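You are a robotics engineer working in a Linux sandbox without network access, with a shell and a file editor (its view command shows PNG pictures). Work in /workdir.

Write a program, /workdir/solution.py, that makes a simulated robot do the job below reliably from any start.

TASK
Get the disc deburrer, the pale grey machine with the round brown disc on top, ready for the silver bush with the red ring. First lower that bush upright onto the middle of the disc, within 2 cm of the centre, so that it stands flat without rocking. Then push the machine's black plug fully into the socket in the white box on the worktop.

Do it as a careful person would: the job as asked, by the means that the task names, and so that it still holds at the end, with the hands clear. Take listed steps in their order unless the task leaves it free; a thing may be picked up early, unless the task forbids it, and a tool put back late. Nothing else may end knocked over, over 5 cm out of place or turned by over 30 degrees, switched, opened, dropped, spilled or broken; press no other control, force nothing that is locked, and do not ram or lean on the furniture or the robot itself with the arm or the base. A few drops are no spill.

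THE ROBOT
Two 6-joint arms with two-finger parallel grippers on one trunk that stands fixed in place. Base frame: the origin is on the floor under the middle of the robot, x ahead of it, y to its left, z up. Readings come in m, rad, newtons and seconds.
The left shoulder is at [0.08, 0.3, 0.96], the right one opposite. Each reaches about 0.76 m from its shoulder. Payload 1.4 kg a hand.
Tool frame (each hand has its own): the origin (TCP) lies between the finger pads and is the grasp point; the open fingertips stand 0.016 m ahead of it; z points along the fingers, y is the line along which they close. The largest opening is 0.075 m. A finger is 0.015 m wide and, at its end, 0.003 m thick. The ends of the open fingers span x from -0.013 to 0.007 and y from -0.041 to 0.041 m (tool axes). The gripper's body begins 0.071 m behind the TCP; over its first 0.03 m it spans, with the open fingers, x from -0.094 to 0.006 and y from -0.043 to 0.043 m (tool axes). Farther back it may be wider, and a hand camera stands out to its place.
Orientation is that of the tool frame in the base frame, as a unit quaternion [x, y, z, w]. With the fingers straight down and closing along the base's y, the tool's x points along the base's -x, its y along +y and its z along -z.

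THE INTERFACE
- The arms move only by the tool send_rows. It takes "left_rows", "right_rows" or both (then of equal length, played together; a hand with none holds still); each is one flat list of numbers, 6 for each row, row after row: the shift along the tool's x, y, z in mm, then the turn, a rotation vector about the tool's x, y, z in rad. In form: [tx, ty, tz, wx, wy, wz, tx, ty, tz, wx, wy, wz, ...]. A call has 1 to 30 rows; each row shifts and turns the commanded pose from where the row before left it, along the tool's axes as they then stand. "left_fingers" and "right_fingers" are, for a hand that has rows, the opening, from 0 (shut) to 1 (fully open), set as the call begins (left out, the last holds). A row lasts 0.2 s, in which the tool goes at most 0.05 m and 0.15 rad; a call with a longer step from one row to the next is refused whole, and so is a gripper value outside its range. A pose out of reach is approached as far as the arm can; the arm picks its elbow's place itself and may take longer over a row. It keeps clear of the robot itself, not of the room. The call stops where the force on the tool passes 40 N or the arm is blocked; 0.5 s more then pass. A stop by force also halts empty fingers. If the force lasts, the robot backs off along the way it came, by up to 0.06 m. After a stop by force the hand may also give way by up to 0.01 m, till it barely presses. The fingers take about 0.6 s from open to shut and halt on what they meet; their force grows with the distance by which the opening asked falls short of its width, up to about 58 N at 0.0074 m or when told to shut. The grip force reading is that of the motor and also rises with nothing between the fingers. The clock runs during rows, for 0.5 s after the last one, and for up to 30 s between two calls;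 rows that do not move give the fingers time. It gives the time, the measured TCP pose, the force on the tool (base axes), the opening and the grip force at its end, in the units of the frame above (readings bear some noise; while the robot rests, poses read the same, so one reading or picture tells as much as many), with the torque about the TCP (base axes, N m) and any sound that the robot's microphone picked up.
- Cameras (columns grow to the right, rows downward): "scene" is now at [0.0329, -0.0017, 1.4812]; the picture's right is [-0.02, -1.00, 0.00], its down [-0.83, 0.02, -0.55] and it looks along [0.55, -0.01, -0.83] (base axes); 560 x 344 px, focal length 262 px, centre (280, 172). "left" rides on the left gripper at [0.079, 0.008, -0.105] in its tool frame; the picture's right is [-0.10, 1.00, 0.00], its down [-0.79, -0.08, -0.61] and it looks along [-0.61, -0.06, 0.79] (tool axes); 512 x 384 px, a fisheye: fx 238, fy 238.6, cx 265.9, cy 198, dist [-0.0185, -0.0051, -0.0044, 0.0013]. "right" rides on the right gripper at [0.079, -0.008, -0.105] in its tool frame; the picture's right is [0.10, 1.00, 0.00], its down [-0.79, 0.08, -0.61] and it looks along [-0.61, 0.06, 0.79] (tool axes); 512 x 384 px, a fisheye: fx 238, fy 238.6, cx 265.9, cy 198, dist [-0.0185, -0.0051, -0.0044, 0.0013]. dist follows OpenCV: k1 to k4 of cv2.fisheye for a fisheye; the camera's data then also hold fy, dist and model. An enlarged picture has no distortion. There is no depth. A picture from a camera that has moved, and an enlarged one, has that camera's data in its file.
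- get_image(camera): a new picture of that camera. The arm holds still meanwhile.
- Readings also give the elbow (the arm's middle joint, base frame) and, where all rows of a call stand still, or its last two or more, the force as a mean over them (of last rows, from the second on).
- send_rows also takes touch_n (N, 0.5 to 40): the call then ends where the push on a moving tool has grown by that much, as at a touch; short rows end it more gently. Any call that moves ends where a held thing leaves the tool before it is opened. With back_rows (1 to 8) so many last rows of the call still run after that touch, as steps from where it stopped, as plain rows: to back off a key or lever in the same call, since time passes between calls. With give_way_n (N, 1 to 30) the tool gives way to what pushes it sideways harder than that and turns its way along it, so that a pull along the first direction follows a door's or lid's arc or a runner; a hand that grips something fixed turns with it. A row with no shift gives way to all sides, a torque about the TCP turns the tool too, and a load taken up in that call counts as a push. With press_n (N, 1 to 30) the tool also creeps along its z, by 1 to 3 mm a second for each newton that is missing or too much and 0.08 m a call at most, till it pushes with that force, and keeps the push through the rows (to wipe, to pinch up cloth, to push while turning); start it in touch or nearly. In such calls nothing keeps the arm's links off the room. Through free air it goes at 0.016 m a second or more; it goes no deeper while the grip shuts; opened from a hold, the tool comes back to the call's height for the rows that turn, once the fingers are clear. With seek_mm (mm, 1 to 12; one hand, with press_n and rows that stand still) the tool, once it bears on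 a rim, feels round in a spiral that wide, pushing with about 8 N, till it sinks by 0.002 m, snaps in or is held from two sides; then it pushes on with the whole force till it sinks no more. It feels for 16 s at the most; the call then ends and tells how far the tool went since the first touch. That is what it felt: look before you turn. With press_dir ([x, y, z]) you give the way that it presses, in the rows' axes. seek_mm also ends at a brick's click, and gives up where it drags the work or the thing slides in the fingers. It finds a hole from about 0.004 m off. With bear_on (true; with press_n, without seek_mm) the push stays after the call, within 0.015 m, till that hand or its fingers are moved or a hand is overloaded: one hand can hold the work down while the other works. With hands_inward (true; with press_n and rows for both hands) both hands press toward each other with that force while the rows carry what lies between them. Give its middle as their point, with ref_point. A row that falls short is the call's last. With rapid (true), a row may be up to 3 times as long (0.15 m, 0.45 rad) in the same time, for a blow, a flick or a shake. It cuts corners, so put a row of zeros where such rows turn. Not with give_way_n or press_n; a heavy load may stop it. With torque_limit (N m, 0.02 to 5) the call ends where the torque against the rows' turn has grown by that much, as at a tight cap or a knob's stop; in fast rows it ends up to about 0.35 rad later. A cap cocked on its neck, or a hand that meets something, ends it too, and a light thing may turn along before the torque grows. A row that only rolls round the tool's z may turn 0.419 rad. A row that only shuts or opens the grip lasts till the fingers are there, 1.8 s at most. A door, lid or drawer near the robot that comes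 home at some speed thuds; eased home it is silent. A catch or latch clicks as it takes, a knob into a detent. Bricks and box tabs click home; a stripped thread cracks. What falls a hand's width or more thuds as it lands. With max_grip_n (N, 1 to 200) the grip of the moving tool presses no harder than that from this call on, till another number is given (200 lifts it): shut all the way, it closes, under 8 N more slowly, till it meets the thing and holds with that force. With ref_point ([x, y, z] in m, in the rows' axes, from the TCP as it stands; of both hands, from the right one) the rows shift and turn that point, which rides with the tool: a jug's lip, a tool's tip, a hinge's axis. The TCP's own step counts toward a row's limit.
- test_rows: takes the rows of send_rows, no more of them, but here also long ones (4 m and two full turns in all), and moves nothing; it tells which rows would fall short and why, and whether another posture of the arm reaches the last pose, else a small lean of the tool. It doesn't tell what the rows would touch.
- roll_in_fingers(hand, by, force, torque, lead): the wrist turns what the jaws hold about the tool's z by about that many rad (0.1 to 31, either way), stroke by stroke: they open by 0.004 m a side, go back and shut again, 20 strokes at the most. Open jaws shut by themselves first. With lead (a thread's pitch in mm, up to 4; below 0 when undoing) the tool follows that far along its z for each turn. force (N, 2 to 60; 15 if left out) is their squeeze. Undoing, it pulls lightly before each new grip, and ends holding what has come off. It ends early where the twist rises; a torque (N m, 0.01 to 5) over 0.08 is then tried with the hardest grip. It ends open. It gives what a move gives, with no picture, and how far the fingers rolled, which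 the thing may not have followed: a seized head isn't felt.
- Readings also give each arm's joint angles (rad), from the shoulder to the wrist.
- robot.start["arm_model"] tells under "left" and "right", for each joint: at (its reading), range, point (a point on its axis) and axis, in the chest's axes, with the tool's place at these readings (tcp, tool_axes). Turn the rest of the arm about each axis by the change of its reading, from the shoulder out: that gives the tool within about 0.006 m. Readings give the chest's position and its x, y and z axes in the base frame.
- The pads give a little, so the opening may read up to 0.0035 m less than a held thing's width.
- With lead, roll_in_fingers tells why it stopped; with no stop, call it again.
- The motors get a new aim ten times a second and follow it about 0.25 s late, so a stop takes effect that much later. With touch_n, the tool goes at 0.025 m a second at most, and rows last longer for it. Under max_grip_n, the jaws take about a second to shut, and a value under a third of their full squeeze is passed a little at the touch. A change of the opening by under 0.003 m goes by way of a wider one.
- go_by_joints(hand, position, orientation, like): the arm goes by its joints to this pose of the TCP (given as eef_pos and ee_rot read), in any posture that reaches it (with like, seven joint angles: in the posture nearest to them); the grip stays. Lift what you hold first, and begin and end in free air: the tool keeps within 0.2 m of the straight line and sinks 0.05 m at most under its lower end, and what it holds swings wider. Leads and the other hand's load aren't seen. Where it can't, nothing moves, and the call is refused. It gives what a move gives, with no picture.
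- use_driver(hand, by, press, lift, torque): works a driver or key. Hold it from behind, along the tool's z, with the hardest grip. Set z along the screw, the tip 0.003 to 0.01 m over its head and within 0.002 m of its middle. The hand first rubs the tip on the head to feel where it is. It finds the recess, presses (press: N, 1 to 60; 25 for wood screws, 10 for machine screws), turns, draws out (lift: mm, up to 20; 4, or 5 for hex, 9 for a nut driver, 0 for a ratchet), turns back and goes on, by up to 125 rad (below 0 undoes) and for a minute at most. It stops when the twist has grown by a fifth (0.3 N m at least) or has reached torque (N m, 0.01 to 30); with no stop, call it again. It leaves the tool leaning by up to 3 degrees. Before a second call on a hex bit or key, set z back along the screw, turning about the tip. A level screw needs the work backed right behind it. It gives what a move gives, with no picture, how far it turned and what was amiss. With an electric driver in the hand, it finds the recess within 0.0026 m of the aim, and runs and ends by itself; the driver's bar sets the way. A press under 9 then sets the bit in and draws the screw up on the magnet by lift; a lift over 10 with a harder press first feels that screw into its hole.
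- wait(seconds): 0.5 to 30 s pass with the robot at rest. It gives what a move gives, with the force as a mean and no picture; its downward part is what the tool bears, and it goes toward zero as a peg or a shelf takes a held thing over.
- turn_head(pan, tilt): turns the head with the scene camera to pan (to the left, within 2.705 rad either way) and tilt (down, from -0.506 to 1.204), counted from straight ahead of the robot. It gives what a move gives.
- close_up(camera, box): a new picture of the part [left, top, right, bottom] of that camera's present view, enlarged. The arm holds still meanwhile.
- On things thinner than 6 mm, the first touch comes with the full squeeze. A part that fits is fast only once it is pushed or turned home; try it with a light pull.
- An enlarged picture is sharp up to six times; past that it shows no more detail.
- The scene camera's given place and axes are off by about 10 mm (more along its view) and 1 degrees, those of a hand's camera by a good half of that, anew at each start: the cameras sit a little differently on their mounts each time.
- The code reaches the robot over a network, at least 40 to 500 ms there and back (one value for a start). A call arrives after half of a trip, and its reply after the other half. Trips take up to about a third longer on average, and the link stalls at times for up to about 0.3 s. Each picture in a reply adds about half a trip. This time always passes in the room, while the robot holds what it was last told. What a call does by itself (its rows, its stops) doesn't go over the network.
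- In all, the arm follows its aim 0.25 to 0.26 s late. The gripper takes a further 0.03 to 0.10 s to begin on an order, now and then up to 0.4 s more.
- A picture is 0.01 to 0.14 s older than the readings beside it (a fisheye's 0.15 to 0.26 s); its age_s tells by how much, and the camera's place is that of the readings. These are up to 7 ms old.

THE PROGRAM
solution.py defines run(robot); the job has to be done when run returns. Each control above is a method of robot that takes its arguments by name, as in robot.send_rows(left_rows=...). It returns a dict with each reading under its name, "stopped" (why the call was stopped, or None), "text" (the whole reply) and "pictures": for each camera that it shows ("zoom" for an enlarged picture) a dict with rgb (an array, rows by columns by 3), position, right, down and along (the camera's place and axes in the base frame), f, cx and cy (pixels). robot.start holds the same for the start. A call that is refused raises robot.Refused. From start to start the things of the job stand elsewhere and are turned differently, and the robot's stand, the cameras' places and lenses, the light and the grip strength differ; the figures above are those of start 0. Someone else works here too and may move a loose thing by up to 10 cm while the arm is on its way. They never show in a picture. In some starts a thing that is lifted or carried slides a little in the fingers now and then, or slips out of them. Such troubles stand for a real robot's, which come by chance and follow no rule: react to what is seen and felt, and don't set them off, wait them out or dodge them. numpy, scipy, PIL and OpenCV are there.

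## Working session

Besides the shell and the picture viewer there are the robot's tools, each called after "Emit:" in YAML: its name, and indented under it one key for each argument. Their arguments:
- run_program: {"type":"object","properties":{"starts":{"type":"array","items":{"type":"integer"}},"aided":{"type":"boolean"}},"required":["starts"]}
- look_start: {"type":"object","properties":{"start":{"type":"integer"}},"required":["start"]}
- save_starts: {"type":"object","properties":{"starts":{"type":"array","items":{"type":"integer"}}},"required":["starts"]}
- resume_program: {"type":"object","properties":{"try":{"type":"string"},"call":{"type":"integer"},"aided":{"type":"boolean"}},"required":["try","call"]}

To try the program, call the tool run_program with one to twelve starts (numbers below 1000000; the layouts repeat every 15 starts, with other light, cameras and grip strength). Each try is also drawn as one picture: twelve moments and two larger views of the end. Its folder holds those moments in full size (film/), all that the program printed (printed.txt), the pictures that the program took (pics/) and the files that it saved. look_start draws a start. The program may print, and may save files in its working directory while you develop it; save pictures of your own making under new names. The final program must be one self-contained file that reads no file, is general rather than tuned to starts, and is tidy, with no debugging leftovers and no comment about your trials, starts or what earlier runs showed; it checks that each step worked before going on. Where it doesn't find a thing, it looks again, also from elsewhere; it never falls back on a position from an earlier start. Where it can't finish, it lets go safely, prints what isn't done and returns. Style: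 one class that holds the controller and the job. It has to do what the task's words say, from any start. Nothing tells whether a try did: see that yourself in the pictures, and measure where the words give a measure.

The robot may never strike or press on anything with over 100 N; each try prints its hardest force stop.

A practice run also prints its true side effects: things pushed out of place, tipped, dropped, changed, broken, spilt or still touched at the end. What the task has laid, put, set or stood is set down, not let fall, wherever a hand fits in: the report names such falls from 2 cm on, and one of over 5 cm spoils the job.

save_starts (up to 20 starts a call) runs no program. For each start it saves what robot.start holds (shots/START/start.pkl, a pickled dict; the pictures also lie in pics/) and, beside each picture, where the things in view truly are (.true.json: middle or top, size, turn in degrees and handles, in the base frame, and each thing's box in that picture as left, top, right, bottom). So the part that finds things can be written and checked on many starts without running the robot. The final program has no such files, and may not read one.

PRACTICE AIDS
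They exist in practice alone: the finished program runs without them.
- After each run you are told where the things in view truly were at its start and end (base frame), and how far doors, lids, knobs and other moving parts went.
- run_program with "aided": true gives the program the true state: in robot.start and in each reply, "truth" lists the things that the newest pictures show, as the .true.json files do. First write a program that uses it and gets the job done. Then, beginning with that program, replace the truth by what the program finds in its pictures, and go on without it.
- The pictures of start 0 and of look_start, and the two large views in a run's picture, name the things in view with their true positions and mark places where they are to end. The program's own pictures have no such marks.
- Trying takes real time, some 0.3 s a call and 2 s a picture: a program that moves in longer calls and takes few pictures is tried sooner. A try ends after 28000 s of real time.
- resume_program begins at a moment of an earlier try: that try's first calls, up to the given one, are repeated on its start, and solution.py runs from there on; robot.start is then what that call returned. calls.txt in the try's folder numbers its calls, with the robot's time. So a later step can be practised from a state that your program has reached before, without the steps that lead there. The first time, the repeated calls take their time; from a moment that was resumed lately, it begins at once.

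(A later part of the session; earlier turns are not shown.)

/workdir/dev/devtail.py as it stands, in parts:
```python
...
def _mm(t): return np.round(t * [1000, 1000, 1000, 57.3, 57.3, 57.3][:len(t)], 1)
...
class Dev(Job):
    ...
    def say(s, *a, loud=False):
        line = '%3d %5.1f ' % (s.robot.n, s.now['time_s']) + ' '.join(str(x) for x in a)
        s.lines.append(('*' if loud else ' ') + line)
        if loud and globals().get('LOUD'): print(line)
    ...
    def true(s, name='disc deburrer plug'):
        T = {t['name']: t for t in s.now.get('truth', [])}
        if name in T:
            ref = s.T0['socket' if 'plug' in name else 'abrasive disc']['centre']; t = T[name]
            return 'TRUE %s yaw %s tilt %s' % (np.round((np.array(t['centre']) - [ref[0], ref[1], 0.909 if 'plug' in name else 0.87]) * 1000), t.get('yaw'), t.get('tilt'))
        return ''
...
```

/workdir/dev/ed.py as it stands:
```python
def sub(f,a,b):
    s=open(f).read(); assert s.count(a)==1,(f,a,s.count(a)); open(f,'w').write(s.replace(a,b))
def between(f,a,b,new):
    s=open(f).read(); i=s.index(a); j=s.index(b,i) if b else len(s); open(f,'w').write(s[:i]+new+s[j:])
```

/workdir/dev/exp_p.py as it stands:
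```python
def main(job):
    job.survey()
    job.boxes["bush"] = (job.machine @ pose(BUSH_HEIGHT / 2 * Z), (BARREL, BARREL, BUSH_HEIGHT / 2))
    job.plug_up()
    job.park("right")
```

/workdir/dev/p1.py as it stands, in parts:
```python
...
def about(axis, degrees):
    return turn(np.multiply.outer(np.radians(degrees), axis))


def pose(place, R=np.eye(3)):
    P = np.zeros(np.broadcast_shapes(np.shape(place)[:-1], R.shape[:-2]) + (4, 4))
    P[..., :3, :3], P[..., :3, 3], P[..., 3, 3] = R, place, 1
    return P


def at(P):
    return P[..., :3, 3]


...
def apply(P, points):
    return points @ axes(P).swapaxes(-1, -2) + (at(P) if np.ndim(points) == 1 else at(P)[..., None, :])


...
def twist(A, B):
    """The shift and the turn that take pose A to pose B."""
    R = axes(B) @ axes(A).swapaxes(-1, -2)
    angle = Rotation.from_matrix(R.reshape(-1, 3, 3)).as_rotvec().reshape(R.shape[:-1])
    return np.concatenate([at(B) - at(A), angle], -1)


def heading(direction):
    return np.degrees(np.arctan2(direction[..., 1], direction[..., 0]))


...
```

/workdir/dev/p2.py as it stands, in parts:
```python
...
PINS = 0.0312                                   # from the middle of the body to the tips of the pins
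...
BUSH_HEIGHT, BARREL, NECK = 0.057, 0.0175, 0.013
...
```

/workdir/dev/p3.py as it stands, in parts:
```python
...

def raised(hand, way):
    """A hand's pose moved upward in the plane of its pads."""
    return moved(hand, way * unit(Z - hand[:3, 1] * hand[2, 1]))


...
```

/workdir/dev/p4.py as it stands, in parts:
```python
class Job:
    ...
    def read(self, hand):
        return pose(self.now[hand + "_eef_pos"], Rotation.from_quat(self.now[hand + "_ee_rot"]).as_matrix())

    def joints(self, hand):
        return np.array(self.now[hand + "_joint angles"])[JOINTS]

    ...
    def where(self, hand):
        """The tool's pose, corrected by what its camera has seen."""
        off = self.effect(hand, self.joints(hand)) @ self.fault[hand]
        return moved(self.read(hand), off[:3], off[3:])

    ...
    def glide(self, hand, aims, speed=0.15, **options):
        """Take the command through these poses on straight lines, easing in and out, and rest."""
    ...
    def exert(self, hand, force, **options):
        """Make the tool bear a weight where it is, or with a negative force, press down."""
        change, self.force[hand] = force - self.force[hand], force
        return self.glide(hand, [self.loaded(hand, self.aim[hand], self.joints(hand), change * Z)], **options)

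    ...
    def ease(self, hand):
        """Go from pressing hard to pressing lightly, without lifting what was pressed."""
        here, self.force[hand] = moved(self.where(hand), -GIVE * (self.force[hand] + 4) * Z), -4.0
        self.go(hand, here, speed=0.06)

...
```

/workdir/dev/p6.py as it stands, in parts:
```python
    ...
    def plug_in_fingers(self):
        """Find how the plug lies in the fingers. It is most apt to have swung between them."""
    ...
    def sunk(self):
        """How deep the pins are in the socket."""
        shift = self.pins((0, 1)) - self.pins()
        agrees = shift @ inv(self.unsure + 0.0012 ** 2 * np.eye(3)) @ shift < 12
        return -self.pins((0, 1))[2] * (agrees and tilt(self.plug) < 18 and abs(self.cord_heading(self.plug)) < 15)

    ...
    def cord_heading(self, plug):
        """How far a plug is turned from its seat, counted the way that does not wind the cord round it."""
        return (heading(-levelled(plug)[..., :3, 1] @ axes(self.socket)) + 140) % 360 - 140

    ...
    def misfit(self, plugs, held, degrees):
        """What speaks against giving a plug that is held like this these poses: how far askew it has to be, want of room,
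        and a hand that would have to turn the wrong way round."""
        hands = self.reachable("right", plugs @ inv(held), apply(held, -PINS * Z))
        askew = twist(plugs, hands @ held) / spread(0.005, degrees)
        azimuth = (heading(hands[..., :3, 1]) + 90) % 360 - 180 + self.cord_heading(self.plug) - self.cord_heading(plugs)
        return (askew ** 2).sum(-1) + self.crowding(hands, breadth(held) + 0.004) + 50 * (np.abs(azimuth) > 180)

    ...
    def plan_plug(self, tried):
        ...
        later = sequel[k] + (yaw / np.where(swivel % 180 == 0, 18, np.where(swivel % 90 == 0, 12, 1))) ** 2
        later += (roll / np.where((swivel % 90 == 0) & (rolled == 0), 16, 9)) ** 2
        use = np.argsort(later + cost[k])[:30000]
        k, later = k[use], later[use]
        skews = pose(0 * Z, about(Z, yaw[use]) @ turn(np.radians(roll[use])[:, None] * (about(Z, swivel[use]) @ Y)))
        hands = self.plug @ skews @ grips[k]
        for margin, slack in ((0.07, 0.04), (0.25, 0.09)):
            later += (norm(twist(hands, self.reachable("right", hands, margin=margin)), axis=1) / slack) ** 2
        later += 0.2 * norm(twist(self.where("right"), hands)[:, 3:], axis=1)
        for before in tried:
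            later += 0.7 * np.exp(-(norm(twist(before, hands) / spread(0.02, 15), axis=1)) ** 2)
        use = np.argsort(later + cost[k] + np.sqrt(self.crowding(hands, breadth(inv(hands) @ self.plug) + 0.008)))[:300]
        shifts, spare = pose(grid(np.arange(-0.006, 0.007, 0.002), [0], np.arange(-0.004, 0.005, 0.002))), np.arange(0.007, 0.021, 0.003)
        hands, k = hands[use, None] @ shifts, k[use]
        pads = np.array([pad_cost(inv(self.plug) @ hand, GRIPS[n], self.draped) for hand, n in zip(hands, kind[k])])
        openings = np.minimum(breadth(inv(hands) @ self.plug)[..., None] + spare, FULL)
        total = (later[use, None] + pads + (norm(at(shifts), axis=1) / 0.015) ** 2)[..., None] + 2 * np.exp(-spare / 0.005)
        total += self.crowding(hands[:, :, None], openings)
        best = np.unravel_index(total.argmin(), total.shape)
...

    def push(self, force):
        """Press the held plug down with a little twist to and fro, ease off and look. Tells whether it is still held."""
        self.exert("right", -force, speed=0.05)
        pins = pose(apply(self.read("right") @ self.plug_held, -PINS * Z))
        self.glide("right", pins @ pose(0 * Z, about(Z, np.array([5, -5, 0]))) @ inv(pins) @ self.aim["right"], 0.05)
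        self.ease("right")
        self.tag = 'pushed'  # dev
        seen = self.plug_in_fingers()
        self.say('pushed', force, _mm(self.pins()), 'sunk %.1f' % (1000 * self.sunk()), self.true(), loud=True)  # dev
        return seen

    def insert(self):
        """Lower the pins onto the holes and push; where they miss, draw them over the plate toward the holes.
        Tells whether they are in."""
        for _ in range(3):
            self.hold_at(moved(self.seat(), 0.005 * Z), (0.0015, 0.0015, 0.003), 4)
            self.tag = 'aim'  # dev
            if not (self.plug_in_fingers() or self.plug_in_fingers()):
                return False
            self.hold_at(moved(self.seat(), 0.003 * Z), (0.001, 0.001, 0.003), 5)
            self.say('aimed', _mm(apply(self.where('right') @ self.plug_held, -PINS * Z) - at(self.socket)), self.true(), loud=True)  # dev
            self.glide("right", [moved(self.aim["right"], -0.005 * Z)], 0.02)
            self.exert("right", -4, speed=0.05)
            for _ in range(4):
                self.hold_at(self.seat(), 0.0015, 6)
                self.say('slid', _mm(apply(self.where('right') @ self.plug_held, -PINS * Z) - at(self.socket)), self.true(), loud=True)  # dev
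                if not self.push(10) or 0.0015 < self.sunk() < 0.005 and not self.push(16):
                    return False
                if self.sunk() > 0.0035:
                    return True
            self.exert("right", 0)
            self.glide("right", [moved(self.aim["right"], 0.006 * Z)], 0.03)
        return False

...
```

```bash
cd /workdir/dev; cat p2.py
```

```text
# ---------------------------------------------------------------- the things (sizes in m)
# The plug's frame has its origin in the middle of the body, x along the row of pins, z up; the cord leaves along -y.

PLUG = np.array([0.0177, 0.0197, 0.012])        # half sizes of the plug's body
ROUNDING = 0.0056                               # of its edges
STUB = np.array([0, -0.033, 0.0018])            # the end of the stiff sleeve round the cord
PINS = 0.0312                                   # from the middle of the body to the tips of the pins
CORD_ROOT = np.array([0.058, -0.085, -0.076])   # where the cord leaves the machine, from the middle of the disc
CORD = 0.125                                    # how far the sleeve may go from there
DISC = 0.058                                    # radius
BUSH_HEIGHT, BARREL, NECK = 0.057, 0.0175, 0.013
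RING = 0.047                                    # the red ring's height on the bush
BUSH_WEIGHT = 3.0                               # N


def blobs(mask):
    """The pixels of each connected patch, the largest first."""
    count, labels, stats, _ = cv2.connectedComponentsWithStats(mask.astype(np.uint8))
    for k in sorted(range(1, count), key=lambda k: -stats[k, 4])[:8]:
        yield np.argwhere(labels == k)[:, ::-1].astype(float)


def facing(rows, eye):
    """Of a circle round an upright cylinder, the half toward the eye."""
    front = ((eye[..., None, :] - rows[..., :3]) * rows[..., 6:9]).sum(-1) > 0.25 * norm(eye[..., None, :2], axis=-1)
    return outline(rows[..., :3] + 0 * eye[..., None, :], rows[..., 3:6], rows[..., 6:9], rows[..., 9], front * rows[..., 10])


def machine_outline(eye):
    """Origin: the middle of the disc's top."""
    case = block(eye, -0.0512 * Z, (0.0795, 0.0847, 0.04), 0.012, 30, EITHER)
    case[..., 10] *= (case[..., 2] > -0.075) & ~shades(cuboid(pose(-0.006 * Z), (0.064, 0.064, 0.006)), eye, case[..., :3])
    return joined(case, circle(0 * Z, DISC, 48, EITHER), circle(0 * Z, 0.0067, 12, BRIGHT),
                  facing(circle(-0.011 * Z, 0.0643, 64, DARK), eye))


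def find_discs(cam):
    """Where the middle of a round, level, brown disc may be."""
    r, g, b = np.moveaxis(cam["rgb"] / np.percentile(cam["rgb"], 90, (0, 1)), 2, 0)
    brown = (r - b > 0.13 * (r + 0.1)) & (g > 0.53 * r) & (g > 0.93 * b) & (r < 0.85)
    for pixels in blobs(cv2.morphologyEx(brown.astype(np.uint8), cv2.MORPH_OPEN, np.ones((3, 3)))):
        rim = cv2.convexHull(pixels.astype(np.float32))[:, 0]
        if len(rim) > 7 and (ray(cam, rim)[:, 2] < -0.1).all():
            eye = at(cam["pose"])
            flat = on_level(cam, rim, eye[2] - 1)[:, :2].astype(np.float32)
            middle, radius = cv2.minEnclosingCircle(flat)
            if cv2.contourArea(flat) > 0.75 * np.pi * radius ** 2:
                place = eye + (np.r_[middle, eye[2] - 1] - eye) * DISC / radius
                if 0.6 < place[2] < 1.25:
                    yield place


def find_machine(cam, expected, sigma, span=0.04):
    """The machine, within span of where it is expected."""
    way, offsets = at(expected) - at(cam["pose"]), np.arange(-span, span, 0.004)
    swings = grid(offsets, offsets, np.array([-1, 0, 1]) * sigma[3] * norm(way)) @ axes(cam["pose"]).T / norm(way)
    places = at(cam["pose"]) + (turn(swings) @ way) * (1 + np.array([-0.4, 0, 0.4]) * span / norm(way))[:, None, None]
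    poses = pose(places, turn(swings) @ axes(expected)).reshape(-1, 4, 4)
    guesses = [expected] + likeliest(cam, machine_outline, poses, 8, 0.002)
    return max((fit([cam], machine_outline, P, sigma, 0.006, expected) for P in guesses), key=merit)


def peaks(image, apart, least):
    """The pixels where an image has a local maximum, the highest first."""
    spots = np.argwhere((image == cv2.dilate(image, np.ones((int(apart) | 1,) * 2))) & (image > least))
    return spots[np.argsort(-image[tuple(spots.T)]), ::-1].astype(float)


def socket_outline(eye):
    """Origin: the middle of the plate's top; the holes lie along y."""
    rim = block(eye, -0.005 * Z, (0.042, 0.042, 0.005), 0.003, 24, EITHER)
    rim[..., 10] *= (rim[..., 2] > -0.004) & (np.abs(rim[..., 5]) < 0.5)
    holes = [circle(side * 0.0095 * Y, 0.0028, 16, DARK) for side in (1, -1)]
    seams = [outline(out * 0.042 + np.linspace(-0.034, 0.034, 16)[:, None] * along - 0.0085 * Z + 0 * eye[..., None, :], along,
                     -Z, LINE, (eye @ out - 0.042 > 0.6 * eye[..., 2])[..., None]) for out, along in ((-X, Y), (Y, X), (-Y, X))]
    return joined(rim, circle(0 * Z, 0.02485, 48, LINE), *holes, *seams)


def find_socket(cam, expected, sigma, span=0.05):
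    """The socket, from a pair of dark spots on a light ground, within span of where it is expected."""
    pixels, eye, grey = scale(cam, at(expected)), at(cam["pose"]), np.log(cam["grey"])
    disc = cv2.getStructuringElement(cv2.MORPH_ELLIPSE, (int(0.011 * pixels) | 1,) * 2)
    ground = cv2.morphologyEx(grey, cv2.MORPH_CLOSE, disc)
    dark = cv2.GaussianBlur(ground - grey, (0, 0), 0.001 * pixels) * (ground > np.percentile(grey, 98) - 0.6)
    spots = peaks(dark, 0.005 * pixels, 0.03)
    spots = spots[norm(spots - project(cam, at(expected)), axis=1) < (span + 0.01) * pixels][:150]
    rays, poses = ray(cam, spots), []
    for tilt in about(cam["pose"][:3, 0], np.array([-1.5, -0.75, 0, 0.75, 1.5]) * np.degrees(sigma[3])):
        R = tilt @ axes(expected)
        flat = rays / np.maximum(-rays @ R[:, 2:], 0.02)
        a, b = np.triu_indices(len(flat), 1)
        line = (flat[a] - flat[b]) @ R
        places = eye + (flat[a] + flat[b]) / 2 * 0.019 / norm(line, axis=1, keepdims=True)
        angles = (np.degrees(np.arctan2(line[:, 1], line[:, 0])) % 180) - 90
        off = places - at(expected)
        near = (norm(off, axis=1) < span) & (np.abs(off[:, 2]) < 0.06) & (np.abs(angles) < 3 * np.degrees(sigma[5]) + 5)
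        poses += list(pose(places[near], R @ about(Z, angles[near])))
    offsets = np.arange(-0.012, 0.013, 0.001)
    guesses = likeliest(cam, socket_outline, moved(expected, grid(offsets, offsets) @ cam["pose"][:3, :2].T), 2)
    guesses += likeliest(cam, socket_outline, np.array(poses), 4) if poses else []
    return max((fit([cam], socket_outline, P, sigma, 0.004, expected) for P in guesses), key=merit)


def find_edge(cam, P):
    """Where along y the worktop ends, beside and behind the socket's box that stands at P."""
    along, across = np.linspace(0.07, 0.22, 30), np.arange(-0.15, -0.044, 0.0005)
    strip = sample(cam["rgb"], project(cam, apply(P, grid(along, across, [0])))).reshape(len(along), -1, 3)
    return across[np.median(norm(np.gradient(strip, axis=1), axis=2), axis=0).argmax()]


def plate_colour(cam, socket):
    return np.percentile(sample(cam["rgb"], project(cam, apply(socket, 0.033 * about(Z, np.arange(12) * 30) @ X))), 65, 0)


def foot_on(eye):
    """Whether the bush's barrel hides its neck from this eye."""
    return unit(eye)[..., 2:] < -0.85


def bush_outline(eye):
    """Origin: the middle of the foot."""
    bands = [facing(circle(h * Z, NECK, 32, RED), eye) for h in (RING - 0.0024, RING + 0.0025)]
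    bands[0][..., 6:9], bands[1][..., 6:9] = -Z, Z
    top, sole = [joined(circle(h * Z, 0.00465, 12, DARK), circle(h * Z, radius, n, EITHER)) + 0 * eye[..., None, :1]
                 for h, radius, n in ((BUSH_HEIGHT, 0.0127, 24), (0.0005, BARREL, 32))]
    top[..., 10] = unit(eye - BUSH_HEIGHT * Z)[..., 2:] > 0.15
    sole[..., 10] = unit(eye)[..., 2:] < -0.15
    sole[..., 12:, 10] = np.maximum(sole[..., 12:, 10], facing(circle(0 * Z, BARREL, 32, EITHER), eye)[..., 10])
    upper = joined(rod(eye, 0.04 * Z, 0.055 * Z, NECK, 8, EITHER), top, *bands)
    upper[..., 10] *= ~foot_on(eye)
    return joined(rod(eye, 0.002 * Z, 0.032 * Z, BARREL, 12, EITHER), sole, upper)


def bush_poses(cam, places, lying):
    """The bush standing or lying on these places, as far as nothing hides them."""
    for screen in cam["screens"]:
        places = places[~shades(screen, at(cam["pose"]), places + BARREL * Z)]
    if not lying:
        return pose(places)
    return placed(places, pose(BARREL * Z, about(Z, np.arange(0, 360, 15)) @ about(Y, 90)) @ pose(-0.025 * Z))


def ringed(cam, poses):
    """How much redder a bush at these poses would be on its ring than above and below it."""
    toward = apply(inv(poses), at(cam["pose"]))
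    around = about(Z, heading(toward)[:, None] + (-45, -20, 0, 20, 45)) @ X * NECK
    below, ring, above = [project(cam, apply(poses, around + h * Z)) for h in (RING - 0.006, RING, RING + 0.006)]
    red = sample(cam["red"], ring)
    return np.minimum(red - sample(cam["red"], below), red - sample(cam["red"], above)).mean(1) * within(cam, ring).all(1)


def find_bush(cam, poses, sigma):
    """The likeliest of these poses of the bush."""
    if len(poses) and not foot_on(apply(inv(poses[len(poses) // 2]), at(cam["pose"]))):
        band = in_parts(lambda part: ringed(cam, part), poses)
        poses = poses[band > max(0.06, 0.5 * band.max())]
    guesses = likeliest(cam, bush_outline, poses, 4) if len(poses) else []
    return max((fit([cam], bush_outline, P, sigma, 0.004) for P in guesses), key=merit, default=NOTHING)


def find_bin(cam, table, R, height=0.09):
    """A box, turned like R, round the largest red thing on the worktop."""
    for pixels in blobs(cam["red"] > 0.3):
        ends = [on_level(cam, pixels, z) @ R for z in (table, table + height)]
        low, high = np.max([e.min(0) for e in ends], 0)[:2], np.min([e.max(0) for e in ends], 0)[:2]
        if (high - low > 0.05).all():
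            return [(pose(np.r_[(R @ np.r_[low + high, 0])[:2] / 2, table + height / 2], R), np.r_[high - low, height] / 2)]
    return []


def plug_body(eye, n=5):
    """The silhouette, and the edges between the lighter top and the sides."""
    inner, rim = PLUG - ROUNDING, block(eye, 0 * Z, PLUG, ROUNDING, n, EITHER)
    above = (eye[..., 2] - PLUG[2]) / norm(eye, axis=-1)
    rim[..., 10] *= np.where((rim[..., 8] > 0.7) & (np.abs(above[..., None] - 0.1) < 0.2), 0.5, 1)
    parts = [rim]
    for side, along in ((X, Y), (-X, Y), (Y, X), (-Y, X)):
        middle = inner * (side + Z) + ROUNDING * (np.sin(0.5) * side + np.cos(0.5) * Z)
        shown = ((eye - middle) @ side > 0.25 * norm(eye, axis=-1)) & (above > 0)
        points = np.linspace(middle - inner * along, middle + inner * along, n) + 0 * eye[..., None, :]
        parts.append(outline(points, along, side - Z, BRIGHT, 0.6 * shown[..., None]))
    return joined(*parts)


def plug_outline(eye):
    body = plug_body(eye, 16)
    body[..., 10] *= ~shades(cuboid(pose(STUB + 0.005 * Y), (0.005, 0.009, 0.005)), eye, body[..., :3])
    pins = [rod(eye, x * X - 0.013 * Z, x * X - 0.028 * Z, 0.0024, 9, EITHER) for x in (-0.0095, 0.0095)]
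    rest = joined(rod(eye, STUB + 0.011 * Y, STUB, 0.0053, 7, EITHER), circle(STUB, 0.0053, 12, EITHER, Y), *pins)
    rest[..., 10] *= ~shades(cuboid(np.eye(4), PLUG), eye, rest[..., :3])
    return joined(body, rest)


def leanings(least, most):
    """Turns about level axes, within this range of degrees."""
    steps = np.arange(-6, 7) * 16
    turns = grid(steps, steps, [0])
    return turn(np.radians(turns[(least <= norm(turns, axis=1)) & (norm(turns, axis=1) <= most)]))


def resting(places, R):
    """Poses of the plug, turned by each R, with its lowest point at each place's height."""
    ends = np.vstack([grid((-0.0095, 0.0095), [0], [-PINS]), grid((-0.018, 0.018), (-0.02, 0.02), (-0.012, 0.012))])
    R = R.reshape(-1, 3, 3)
    return placed(places, pose(-(R[:, 2] @ ends.T).min(1)[:, None] * Z, R))


def dullness(cam, white):
    """How far each pixel is dark and colourless, as the plug is (0 to 1)."""
    colour = (cam["rgb"] + 10) / (white + 10).astype(np.float32)
    level = colour.mean(2)
    return np.exp(-(np.ptp(colour, axis=2) / level / 0.3) ** 2) / (1 + (level / 0.58) ** 8)


def plainness(cam, poses, screens=()):
    """How far the faces of a plug at these poses would be dark, colourless and even (0 to 1)."""
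    eye, spots = at(cam["pose"]), grid([1], (-1, 0, 1), (-1, 0, 1))
    toward = unit(((eye - at(poses))[:, None] @ axes(poses))[:, 0])
    faces = np.array([np.roll(spots, k, 1) * (PLUG - 0.006 * (np.arange(3) != k)) for k in range(3)])
    points = apply(poses, (faces * np.sign(toward)[:, None, None]).reshape(-1, 27, 3))
    uv = project(cam, points)
    weight = np.repeat(toward ** 2 / PLUG, 9, 1) * within(cam, uv)
    for screen in [*cam["screens"], *screens]:
        weight *= ~shades(screen, eye, points)
    level = sample(cam["grey"], uv).reshape(-1, 3, 9)
    even = np.exp(-(np.log(level / np.median(level, -1, keepdims=True)) / 0.25) ** 2).reshape(-1, 27)
    return (sample(cam["dull"], uv) * even * weight).sum(1) / (weight.sum(1) + 1e-9)


def plug_guesses(cam, poses, count, turns=(0, 90, 180, 270)):
    """Of many poses of the plug, the few that suit the picture best, each with the cord leaving to several sides."""
    if len(poses):
        dull = cv2.GaussianBlur(cam["dull"], (0, 0), 0.004 * scale(cam, at(poses[0])))
        use = np.flatnonzero(in_parts(lambda part: sample(dull, project(cam, at(part))), poses, 50000) > 0.45)
    if not len(poses) or not len(use):
        return []
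    plain = np.zeros(len(poses))
    plain[use] = in_parts(lambda part: plainness(cam, poses[part]), use)
    use = use[np.argsort(-plain[use])[:max(2000, len(use) // 5)]]
    return [P @ pose(0 * Z, about(Z, k)) for P in likeliest(cam, plug_body, poses[use], count, 0.0011, plain[use]) for k in turns]


def find_plug(cams, guesses, sigma, expected, trust):
    """The fits from these guesses, the best first. Nearness to the expected pose counts by trust, and so does little lean from it."""
    fits = []
    for P in guesses + [expected]:
        near = trust and norm(twist(expected, P) / spread(0.008, 20)) < 1
        found = dict(fit(cams, plug_outline, P, sigma, 0.003, expected if near else P, 0.0004, 1), worth=-np.inf)
        if found["score"]:
            P = found["pose"]
            plain = np.concatenate([plainness(cam, P[None], [cuboid(P @ pose(STUB + 0.005 * Y), (0.007, 0.009, 0.007))]) for cam in cams])
            found["worth"] = (found["merits"] @ plain ** 0.5 - 0.5 * found["strain"] - 0.12 * min(30, tilt(inv(expected) @ P))
                              + trust / (1 + norm(twist(expected, P) / spread(0.007, 15)) ** 2))
        fits.append(found)
    return sorted(fits, key=lambda found: -found["worth"])


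def deepened(first, second, fits, span):
    """The best poses from one picture, each slid along its line of sight to where it suits a second picture."""
    slides = np.arange(-span, span, 0.002)[:, None]
    lines = [moved(found["pose"], slides * unit(at(found["pose"]) - at(first["pose"]))) for found in fits]
    return sum((plug_guesses(second, line, 2, [0]) for line in lines), [])


def draped_side(cam, plug):
    """The side (1 or -1, else 0) on which the cord shows as a dark band across the plug's top."""
    x, y = np.linspace(0.004, 0.012, 5), np.linspace(-0.013, -0.005, 5)
    front, *corners = [np.log(sample(cam["grey"], project(cam, apply(plug, grid(xs, ys, [PLUG[2]])))))
                       for xs, ys in ((np.r_[-x, x], -y), (x, y), (-x, y))]
    dark = np.median(front) - np.percentile(corners, 15, axis=1)
    return int(np.sign(dark[0] - dark[1])) if dark.max() > 0.4 else 0


def find_fingertip(cam, tip, direction):
    """The pixel where a dark finger ends, near the tip's expected place."""
    uv, pixels = project(cam, tip), scale(cam, tip)
    along = unit(project(cam, tip + 0.001 * direction) - uv)
    off = norm(np.dstack(np.indices(cam["grey"].shape)[::-1]) - uv, axis=2) / pixels
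    dark, light = np.percentile(cam["grey"][off < 0.022], [2, 70])
    for finger in blobs((cam["grey"] < (dark + light) / 2) & (off < 0.04) & (light > 2 * dark)):
        end = finger[finger @ along > (finger @ along).max() - 0.001 * pixels]
        return end.mean(0) + along * ((end @ along).max() - end.mean(0) @ along)
```

```bash
cd /workdir/dev; cat sm.sh ed.py; grep -h "pushed\|sunk" ../runs/074_*/lines.txt | grep -v "plug pushed" | cut -c1-130 | head -70; cat ../runs/075_start43/lines.txt | cut -c1-150
```

```text
#!/bin/bash
# sm.sh RUN [starts] : loud lines
r=$1; shift; for d in $(if [ $# = 0 ]; then ls -dv /workdir/runs/${r}_start*; else for s in "$@"; do echo /workdir/runs/${r}_start$s; done; fi); do echo "== $(basename $d)"; grep '^\*' $d/lines.txt | sed -E 's/^\* *//; s/ +/ /g; s/\[ /[/g; s/\.0 / /g; s/\. / /g; s/\.\]/]/g; s/stopped in row [0-9]+ \([a-z]+ hand\): //; s/SEND //; s/TRUE/T/; s/^([0-9]+) [0-9.]+ /\1 /; s/ gap .* cost/ cost/; s/ \(hand on something outside\); the c//' | cut -c1-${W:-125}; done
def sub(f,a,b):
    s=open(f).read(); assert s.count(a)==1,(f,a,s.count(a)); open(f,'w').write(s.replace(a,b))
def between(f,a,b,new):
    s=open(f).read(); i=s.index(a); j=s.index(b,i) if b else len(s); open(f,'w').write(s[:i]+new+s[j:])
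*145 296.7 pushed 10 [ 0.7 -0.9 -4.3] sunk 4.1 TRUE [-3. -1. 17.] yaw 90.0 tilt 10
*153 318.5 pushed 16 [ 0.8 -1.  -5.3] sunk 5.0 TRUE [-3. -1. 16.] yaw 90.0 tilt 10
*161 336.5 sunk 5.2 TRUE [-1. -1. 17.] yaw 89.0 tilt 5
*178 365.0 sunk 19.8 TRUE [0. 0. 3.] yaw 90.0 tilt 0
*141 343.9 pushed 10 [  0.2  -0.3 -12.8] sunk 12.7 TRUE [0. 0. 9.] yaw 90.0 tilt 2
*148 363.8 sunk 13.9 TRUE [0. 0. 9.] yaw 90.0 tilt 2
*165 405.7 sunk 18.8 TRUE [0. 0. 3.] yaw 90.0 tilt 0
*124 278.3 pushed 10 [-1.3 -6.9  2.2] sunk -0.0 TRUE [ -2. -12.  23.] yaw 90.0 tilt 15
*147 316.9 pushed 10 [1.  3.6 0.3] sunk -0.5 TRUE [ 0.  3. 22.] yaw 89.0 tilt 4
*170 354.9 pushed 10 [ 0.5 -0.6 -6.9] sunk 6.7 TRUE [-1.  0. 15.] yaw 89.0 tilt 4
*178 370.1 sunk 8.9 TRUE [-1.  0. 15.] yaw 90.0 tilt 4
*197 397.1 sunk 19.8 TRUE [0. 0. 3.] yaw 90.0 tilt 0
*118 272.8 pushed 10 [ -0.3  -0.7 -11.5] sunk 11.6 TRUE [ 0.  0. 10.] yaw 90.0 tilt 1
*125 284.1 sunk 12.0 TRUE [-1.  0. 10.] yaw 90.0 tilt 2
*142 319.7 sunk 18.5 TRUE [0. 0. 3.] yaw 90.0 tilt 1
*140 279.9 sunk -0.0 TRUE [ 96.   6. -16.] yaw 153.0 tilt 20
*196 416.5 pushed 10 [ 1.  -0.3 -7.4] sunk 7.5 TRUE [ 1.  0. 15.] yaw 90.0 tilt 3
*203 427.9 sunk 7.7 TRUE [ 1.  0. 15.] yaw 90.0 tilt 2
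*221 462.8 sunk 19.7 TRUE [0. 0. 3.] yaw 90.0 tilt 0
*129 247.3 pushed 10 [ 2.7 -1.8  0.9] sunk -1.8 TRUE [ 4.  1. 22.] yaw 90.0 tilt 2
*147 271.0 pushed 10 [-1.3 -2.8 -8.1] sunk 9.3 TRUE [-1.  0. 13.] yaw 90.0 tilt 2
*154 282.1 sunk 8.8 TRUE [-1.  0. 13.] yaw 90.0 tilt 4
*172 317.7 sunk 20.0 TRUE [0. 0. 3.] yaw 90.0 tilt 1
*128 299.0 pushed 10 [ 1.9 -0.2 -6.6] sunk 5.1 TRUE [-2.  0. 16.] yaw 90.0 tilt 6
*136 319.9 pushed 16 [  2.6  -0.5 -10.5] sunk 8.4 TRUE [-1.  1. 12.] yaw 90.0 tilt 3
*143 336.2 sunk 10.4 TRUE [-1.  1. 12.] yaw 90.0 tilt 3
*160 370.8 sunk 18.7 TRUE [0. 0. 3.] yaw 90.0 tilt 0
*122 279.7 sunk -0.0 TRUE [106.  -4. -18.] yaw 3.0 tilt 1
*187 452.8 pushed 10 [-6.7 -3.1  0.2] sunk 0.0 TRUE [-10.  -3.  22.] yaw 88.0 tilt 10
*211 493.9 pushed 10 [-2.6 -1.1  1.1] sunk -0.4 TRUE [-7. -1. 23.] yaw 88.0 tilt 11
*235 536.8 pushed 10 [ 0.8 -1.1  5.5] sunk -5.7 TRUE [-3. -1. 27.] yaw 88.0 tilt 12
*259 577.2 pushed 10 [-14.9   3.2   0.6] sunk 0.0 TRUE [-18.   3.  22.] yaw 88.0 tilt 9
*283 620.2 pushed 10 [-8.7  0.6  0.1] sunk 0.0 TRUE [-12.   0.  22.] yaw 89.0 tilt 10
*306 661.8 pushed 10 [-11.1  -2.3   0.3] sunk 0.0 TRUE [-14.  -2.  22.] yaw 88.0 tilt 9
*329 704.9 pushed 10 [ 0.3 -2.5  0.9] sunk -1.2 TRUE [-4. -2. 22.] yaw 89.0 tilt 12
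*353 749.5 pushed 10 [ 4.4  2.1 -0.3] sunk -0.0 TRUE [ 0.  2. 21.] yaw 88.0 tilt 12
*377 790.9 pushed 10 [ 0.2  0.6 -4.2] sunk 4.2 TRUE [-4.  0. 17.] yaw 89.0 tilt 12
*385 813.6 pushed 16 [-1.  -0.5 -1.2] sunk 1.4 TRUE [-5.  0. 20.] yaw 90.0 tilt 12
*407 854.1 pushed 10 [ 0.5  0.4 -4.3] sunk 4.2 TRUE [-4.  0. 17.] yaw 89.0 tilt 11
*415 876.7 pushed 16 [-5.9 -0.3 -0.1] sunk 0.0 TRUE [-10.   0.  21.] yaw 90.0 tilt 11
*441 925.2 sunk -0.0 TRUE [ 74. -20. -18.] yaw 11.0 tilt 46
*501 1074.0 pushed 10 [ -0.8  -1.8 -12.5] sunk 13.3 TRUE [0. 0. 9.] yaw 90.0 tilt 1
*508 1085.7 sunk 13.6 TRUE [-1.  0.  9.] yaw 90.0 tilt 2
*527 1121.7 sunk 19.0 TRUE [0. 0. 3.] yaw 90.0 tilt 0
 163 405.3 bearings right True 0.73 1.00 [-1.6 -1.3 -1.   0.3  0.2  0.1]
 165 405.3 plug over 0.79 0.74 w60 [-5.   0.4 29.3] yaw 88 tilt 12 TRUE [-5.  0. 30.] yaw 88.0 tilt 13
 165 405.3 held [-1.3 -0.7 -0.4  1.3 -3.4  0.8] 0.0393
 169 417.3 settle right 1.7 4 [-0.4  0.4 -1.7 -0.2 -0.9 -0.2] lead [-43.   13.9  17.7   2.8   9.    1.4]
 171 418.8 bearings right True 0.67 0.93 [ 0.7 -2.7  0.7  0.   0.2 -0.2]
 173 418.8 plug aim 0.80 0.71 w58 [-3.4 -2.8 24.5] yaw 89 tilt 13 TRUE [-3. -3. 26.] yaw 89.0 tilt 13
 173 418.8 held [-0.2 -0.3 -0.2 -0.3  0.   0.1] 0.0393
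 178 427.6 settle right 2.2 5 [ 0.7  0.4 -1.8  0.1 -0.9 -0.3] lead [-43.4  13.7  11.6   3.1  10.1   1.2]
*178 427.6 aimed [1.4 0.4 1.4] TRUE [-3.  0. 23.] yaw 89.0 tilt 12
 185 437.1 settle right 4.9 5 [ 0.  -0.2 -4.8 -0.4 -0.6  0.1] lead [-59.5  13.4  -9.4   1.   14.9   1. ]
*185 437.1 slid [ 0.4 -0.4 -4.9] TRUE [-4. -1. 19.] yaw 89.0 tilt 12
*188 446.9 SEND right False stopped in row 7 (right hand): the force on the tool passed its limit at 41 N (the re []
 191 449.9 bearings right True 0.62 0.72 [-3.5  0.6 -0.1  0.1  0.4  0. ]
 193 449.9 plug pushed 0.75 0.66 w48 [-3.2 -0.5 16.2] yaw 89 tilt 10 TRUE [-3. -1. 17.] yaw 90.0 tilt 10
 193 449.9 held [-0.1  0.7  0.  -1.4 -0.8 -0.6] 0.0393
*193 449.9 pushed 10 [ 0.5 -0.3 -4.3] sunk 4.1 TRUE [-3. -1. 17.] yaw 90.0 tilt 10
*195 459.4 SEND right False stopped in row 4 (right hand): the force on the tool passed its limit at 78 N (the re []
 198 463.9 bearings right False 0.22 0.78 [0. 0. 0. 0. 0. 0.]
 200 463.9 plug pushed 0.29 0.73 w2 [-54.9   2.7 -81.8] yaw 77 tilt 19 TRUE [ 0.  0. 10.] yaw 89.0 tilt 1
*200 463.9 pushed 16 [ -61.     8.4 -101. ] sunk 0.0 TRUE [ 0.  0. 10.] yaw 89.0 tilt 1
*200 463.9 insert False
*201 468.4 open TRUE [ 0. -1.  9.] yaw 90.0 tilt 3
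 205 478.6 bearings right False 0.46 0.93 [0. 0. 0. 0. 0. 0.]
 208 483.9 bearings right False 0.46 0.94 [0. 0. 0. 0. 0. 0.]
 211 493.3 bearings right False 0.43 1.00 [0. 0. 0. 0. 0. 0.]
 214 502.0 bearings right True 0.47 1.00 [ 2.4  4.1  0.8  0.3 -0.2  0.2]
 216 502.0 plug head 0.81 1.00 w34 [-12.9   4.1  20.9] yaw 91 tilt 6 TRUE [ 0. -1.  9.] yaw 90.0 tilt 3
 218 502.0 plug head2 0.69 0.81 w45 [ 0.5 -0.7  7.2] yaw 91 tilt 6 TRUE [ 0. -1.  9.] yaw 90.0 tilt 3
*218 502.0 sunk 12.8 TRUE [ 0. -1.  9.] yaw 90.0 tilt 3
```

```bash
cd /workdir/dev; cp -r p1.py p2.py p3.py p4.py p5.py p6.py /tmp/ ; mkdir -p old/v75; cp p?.py old/v75/; cat > /tmp/e1.py <<'EOF'
exec(open('ed.py').read())
between('p6.py','    def push(self, force):','    def insert(self):','''    def push(self):
        """Press the held plug down, with a little twist to and fro unless the arm is at full stretch; ease off and look.
        Tells whether it is still held."""
        if self.exert("right", -10, speed=0.05) and self.joints("right")[2] > 0.65:
            pins = pose(apply(self.read("right") @ self.plug_held, -PINS * Z))
            self.glide("right", pins @ pose(0 * Z, about(Z, np.array([5, -5, 0]))) @ inv(pins) @ self.aim["right"], 0.05)
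        self.ease("right")
        self.tag = 'pushed'  # dev
        seen = self.plug_in_fingers()
        self.say('pushed', _mm(self.pins()), 'sunk %.1f' % (1000 * self.sunk()), 'elbow %.2f' % self.joints('right')[2], self.true(), loud=True)  # dev
        return seen

''')
sub('p6.py','''                if not self.push(10) or 0.0015 < self.sunk() < 0.005 and not self.push(16):
                    return False
                if self.sunk() > 0.0035:
''','''                if not self.push() or 0.0015 < self.sunk() < 0.004 and not self.push():
                    return False
                if self.sunk() > 0.003:
''')
sub('p6.py','''        later += 0.2 * norm(twist(self.where("right"), hands)[:, 3:], axis=1)
''','''        later += 0.2 * norm(twist(self.where("right"), hands)[:, 3:], axis=1)
        later += np.exp((heading(at(self.plug) - at(self.machine)) + 15 - azimuth_of(hands)) / 8)     # or its camera swings at the bush
''')
sub('p6.py','''(heading(hands[..., :3, 1]) + 90) % 360 - 180 + self.cord_heading(self.plug)''','''azimuth_of(hands) + self.cord_heading(self.plug)''')
sub('p3.py','''def raised(hand, way):''','''def azimuth_of(hand):
    return (heading(hand[..., :3, 1]) + 90) % 360 - 180


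def raised(hand, way):''')
sub('p5.py','''(BARREL, BARREL, BUSH_HEIGHT / 2))
                return''','''np.array([BARREL, BARREL, BUSH_HEIGHT / 2]) + 0.015)
                return''')
EOF
python3 /tmp/e1.py; sed -i 's/(BARREL, BARREL, BUSH_HEIGHT \/ 2))/np.array([BARREL, BARREL, BUSH_HEIGHT \/ 2]) + 0.015)/' exp_p.py; W=150 bash sm.sh 074 32 40 | head -90
```

```text
== 074_start32
13 bush from head [-35.9 121.9 -98.1] T [-39 120 29] yaw -127 tilt 0
13 plan bush 0.56 [np.float64(0.025), np.int64(-50), np.int64(55)]
27 bush width 0 T [-50 119 29] yaw -132 tilt 0
27 failed 0 T [-50 119 29] yaw -132 tilt 0
28 left False the force on the tool passed its limit at 40 N (the rea []
33 bush from head [-37.8 136.6 -98.2] T [-41 135 29] yaw -126 tilt 0
33 plan bush 0.34 [np.float64(0.025), np.int64(-20), np.int64(55)]
45 bush width 34 T [-41 135 29] yaw -126 tilt 0
48 in hand [-0.9 0.8 1.2 0.6 1.5 -0.1] 0.034 T [-35 135 150] yaw -125 tilt 1
54 in hand [-0.5 0.2 -0.4 0.2 0.5 -0.1] 0.034 T [-4 -6 155] yaw -125 tilt 1
58 low T [-1 -1 130] yaw -125 tilt 1
64 down [-3.6 1 -1.8 0.3 1 -0 ] T [-4 0 125] yaw -125 tilt 0
70 bush from head [-2.6 0 -0.1] T [-4 0 125] yaw -125 tilt 0
83 plan e -53 kind (90, 0) lean 35 yaw 0 roll -0 az 37 open 58 slant 0.3 cost 1.70 [-23.4 0 7.1]
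89 plan e -53 kind (90, 0) lean 40 yaw -0 roll 0 az 37 open 58 slant 0.4 cost 1.53 [-22.9 0 6.8]
101 at [-0.3 -0.7 -1.4] T [109 7 -18] yaw 35 tilt 1
104 width 39.4 for 39.4 T [109 8 -18] yaw 36 tilt 3
109 seating 0.05 resting 73.52
132 aimed [-1.1 0 -0.6] T [-2 0 21] yaw 90 tilt 2
141 pushed 10 [0.2 -0.3 -12.8] sunk 12.7 T [0 0 9] yaw 90 tilt 2
142 open T [0 0 9] yaw 90 tilt 2
148 sunk 13.9 T [0 0 9] yaw 90 tilt 2
156 tip [-1.8 -0.3 24.9] T [0 0 8] yaw 90 tilt 1
157 right False the arm was blocked ['heard: snap']
157 pressed [1.8, 2.1, 4.0] [2.2 -0.3 23.8] T [0 0 3] yaw 90 tilt 0
159 open T [0 0 3] yaw 90 tilt 0
165 sunk 18.8 T [0 0 3] yaw 90 tilt 0
165 DONE T [0 0 3] yaw 90 tilt 0
== 074_start40
13 bush from head [-22 126.2 -98.3] T [-23 127 29] yaw 143 tilt 0
13 plan bush 0.83 [np.float64(0.025), np.int64(-30), np.int64(55)]
27 bush width 33.9 T [-23 127 29] yaw 143 tilt 0
28 left False the held thing left the tool; the commanded pose is no []
28 failed 0 T [-9 113 31] yaw 157 tilt 9
34 bush from head [-7.1 114.7 -98.1] T [-9 113 31] yaw 157 tilt 9
34 plan bush 1.32 [np.float64(0.031), np.int64(-60), np.int64(50)]
55 bush width 34.3 T [-9 113 31] yaw 157 tilt 9
56 left False the held thing left the tool; the commanded pose is no []
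56 failed 0 T [41 153 17] yaw 141 tilt 91
62 bush from head [24.1 130.3 -81.2] T [41 153 17] yaw 141 tilt 91
62 plan righting 6.83 [np.float64(29.68276771455249), np.int64(-20), np.int64(55), np.int64(15)]
71 failed 0.0405 T [41 153 17] yaw 141 tilt 91
78 bush from head [24 130.3 -81 ] T [41 153 17] yaw 141 tilt 91
78 plan righting 7.06 [np.float64(29.76972070406812), np.int64(-20), np.int64(55), np.int64(15)]
87 failed 0.0405 T [41 153 17] yaw 141 tilt 91
94 bush from head [24 130.3 -81.2] T [41 153 17] yaw 141 tilt 91
94 plan righting 6.71 [np.float64(29.61634947666664), np.int64(-20), np.int64(55), np.int64(15)]
103 failed 0.0405 T [41 153 17] yaw 141 tilt 91
110 bush from head [24.2 130.2 -81.2] T [41 153 17] yaw 141 tilt 91
110 plan righting 7.49 [np.float64(29.90893280820559), np.int64(-20), np.int64(55), np.int64(15)]
119 failed 0.0405 T [41 153 17] yaw 141 tilt 91
126 bush from head [24 130.3 -81.2] T [41 153 17] yaw 141 tilt 91
126 plan righting 6.65 [np.float64(29.593016849253317), np.int64(-20), np.int64(55), np.int64(15)]
135 failed 0.0405 T [41 153 17] yaw 141 tilt 91
142 bush from head [24.1 130.2 -81.1] T [41 153 17] yaw 141 tilt 91
142 plan righting 7.2 [np.float64(29.800241683813738), np.int64(-20), np.int64(55), np.int64(15)]
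151 failed 0.0405 T [41 153 17] yaw 141 tilt 91
158 bush from head [23.8 130.3 -81 ] T [41 153 17] yaw 141 tilt 91
158 plan righting 6.74 [np.float64(29.612312257659227), np.int64(-20), np.int64(55), np.int64(15)]
167 failed 0.0405 T [41 153 17] yaw 141 tilt 91
174 bush from head [25.1 129.3 -81.4] T [41 153 17] yaw 141 tilt 91
174 plan righting 8.33 [np.float64(252.91620855735215), np.int64(20), np.int64(0), np.int64(20)]
182 failed 0.0405 T [41 153 17] yaw 141 tilt 91
184 GAVE UP the bush does not stand on the middle of the disc
```

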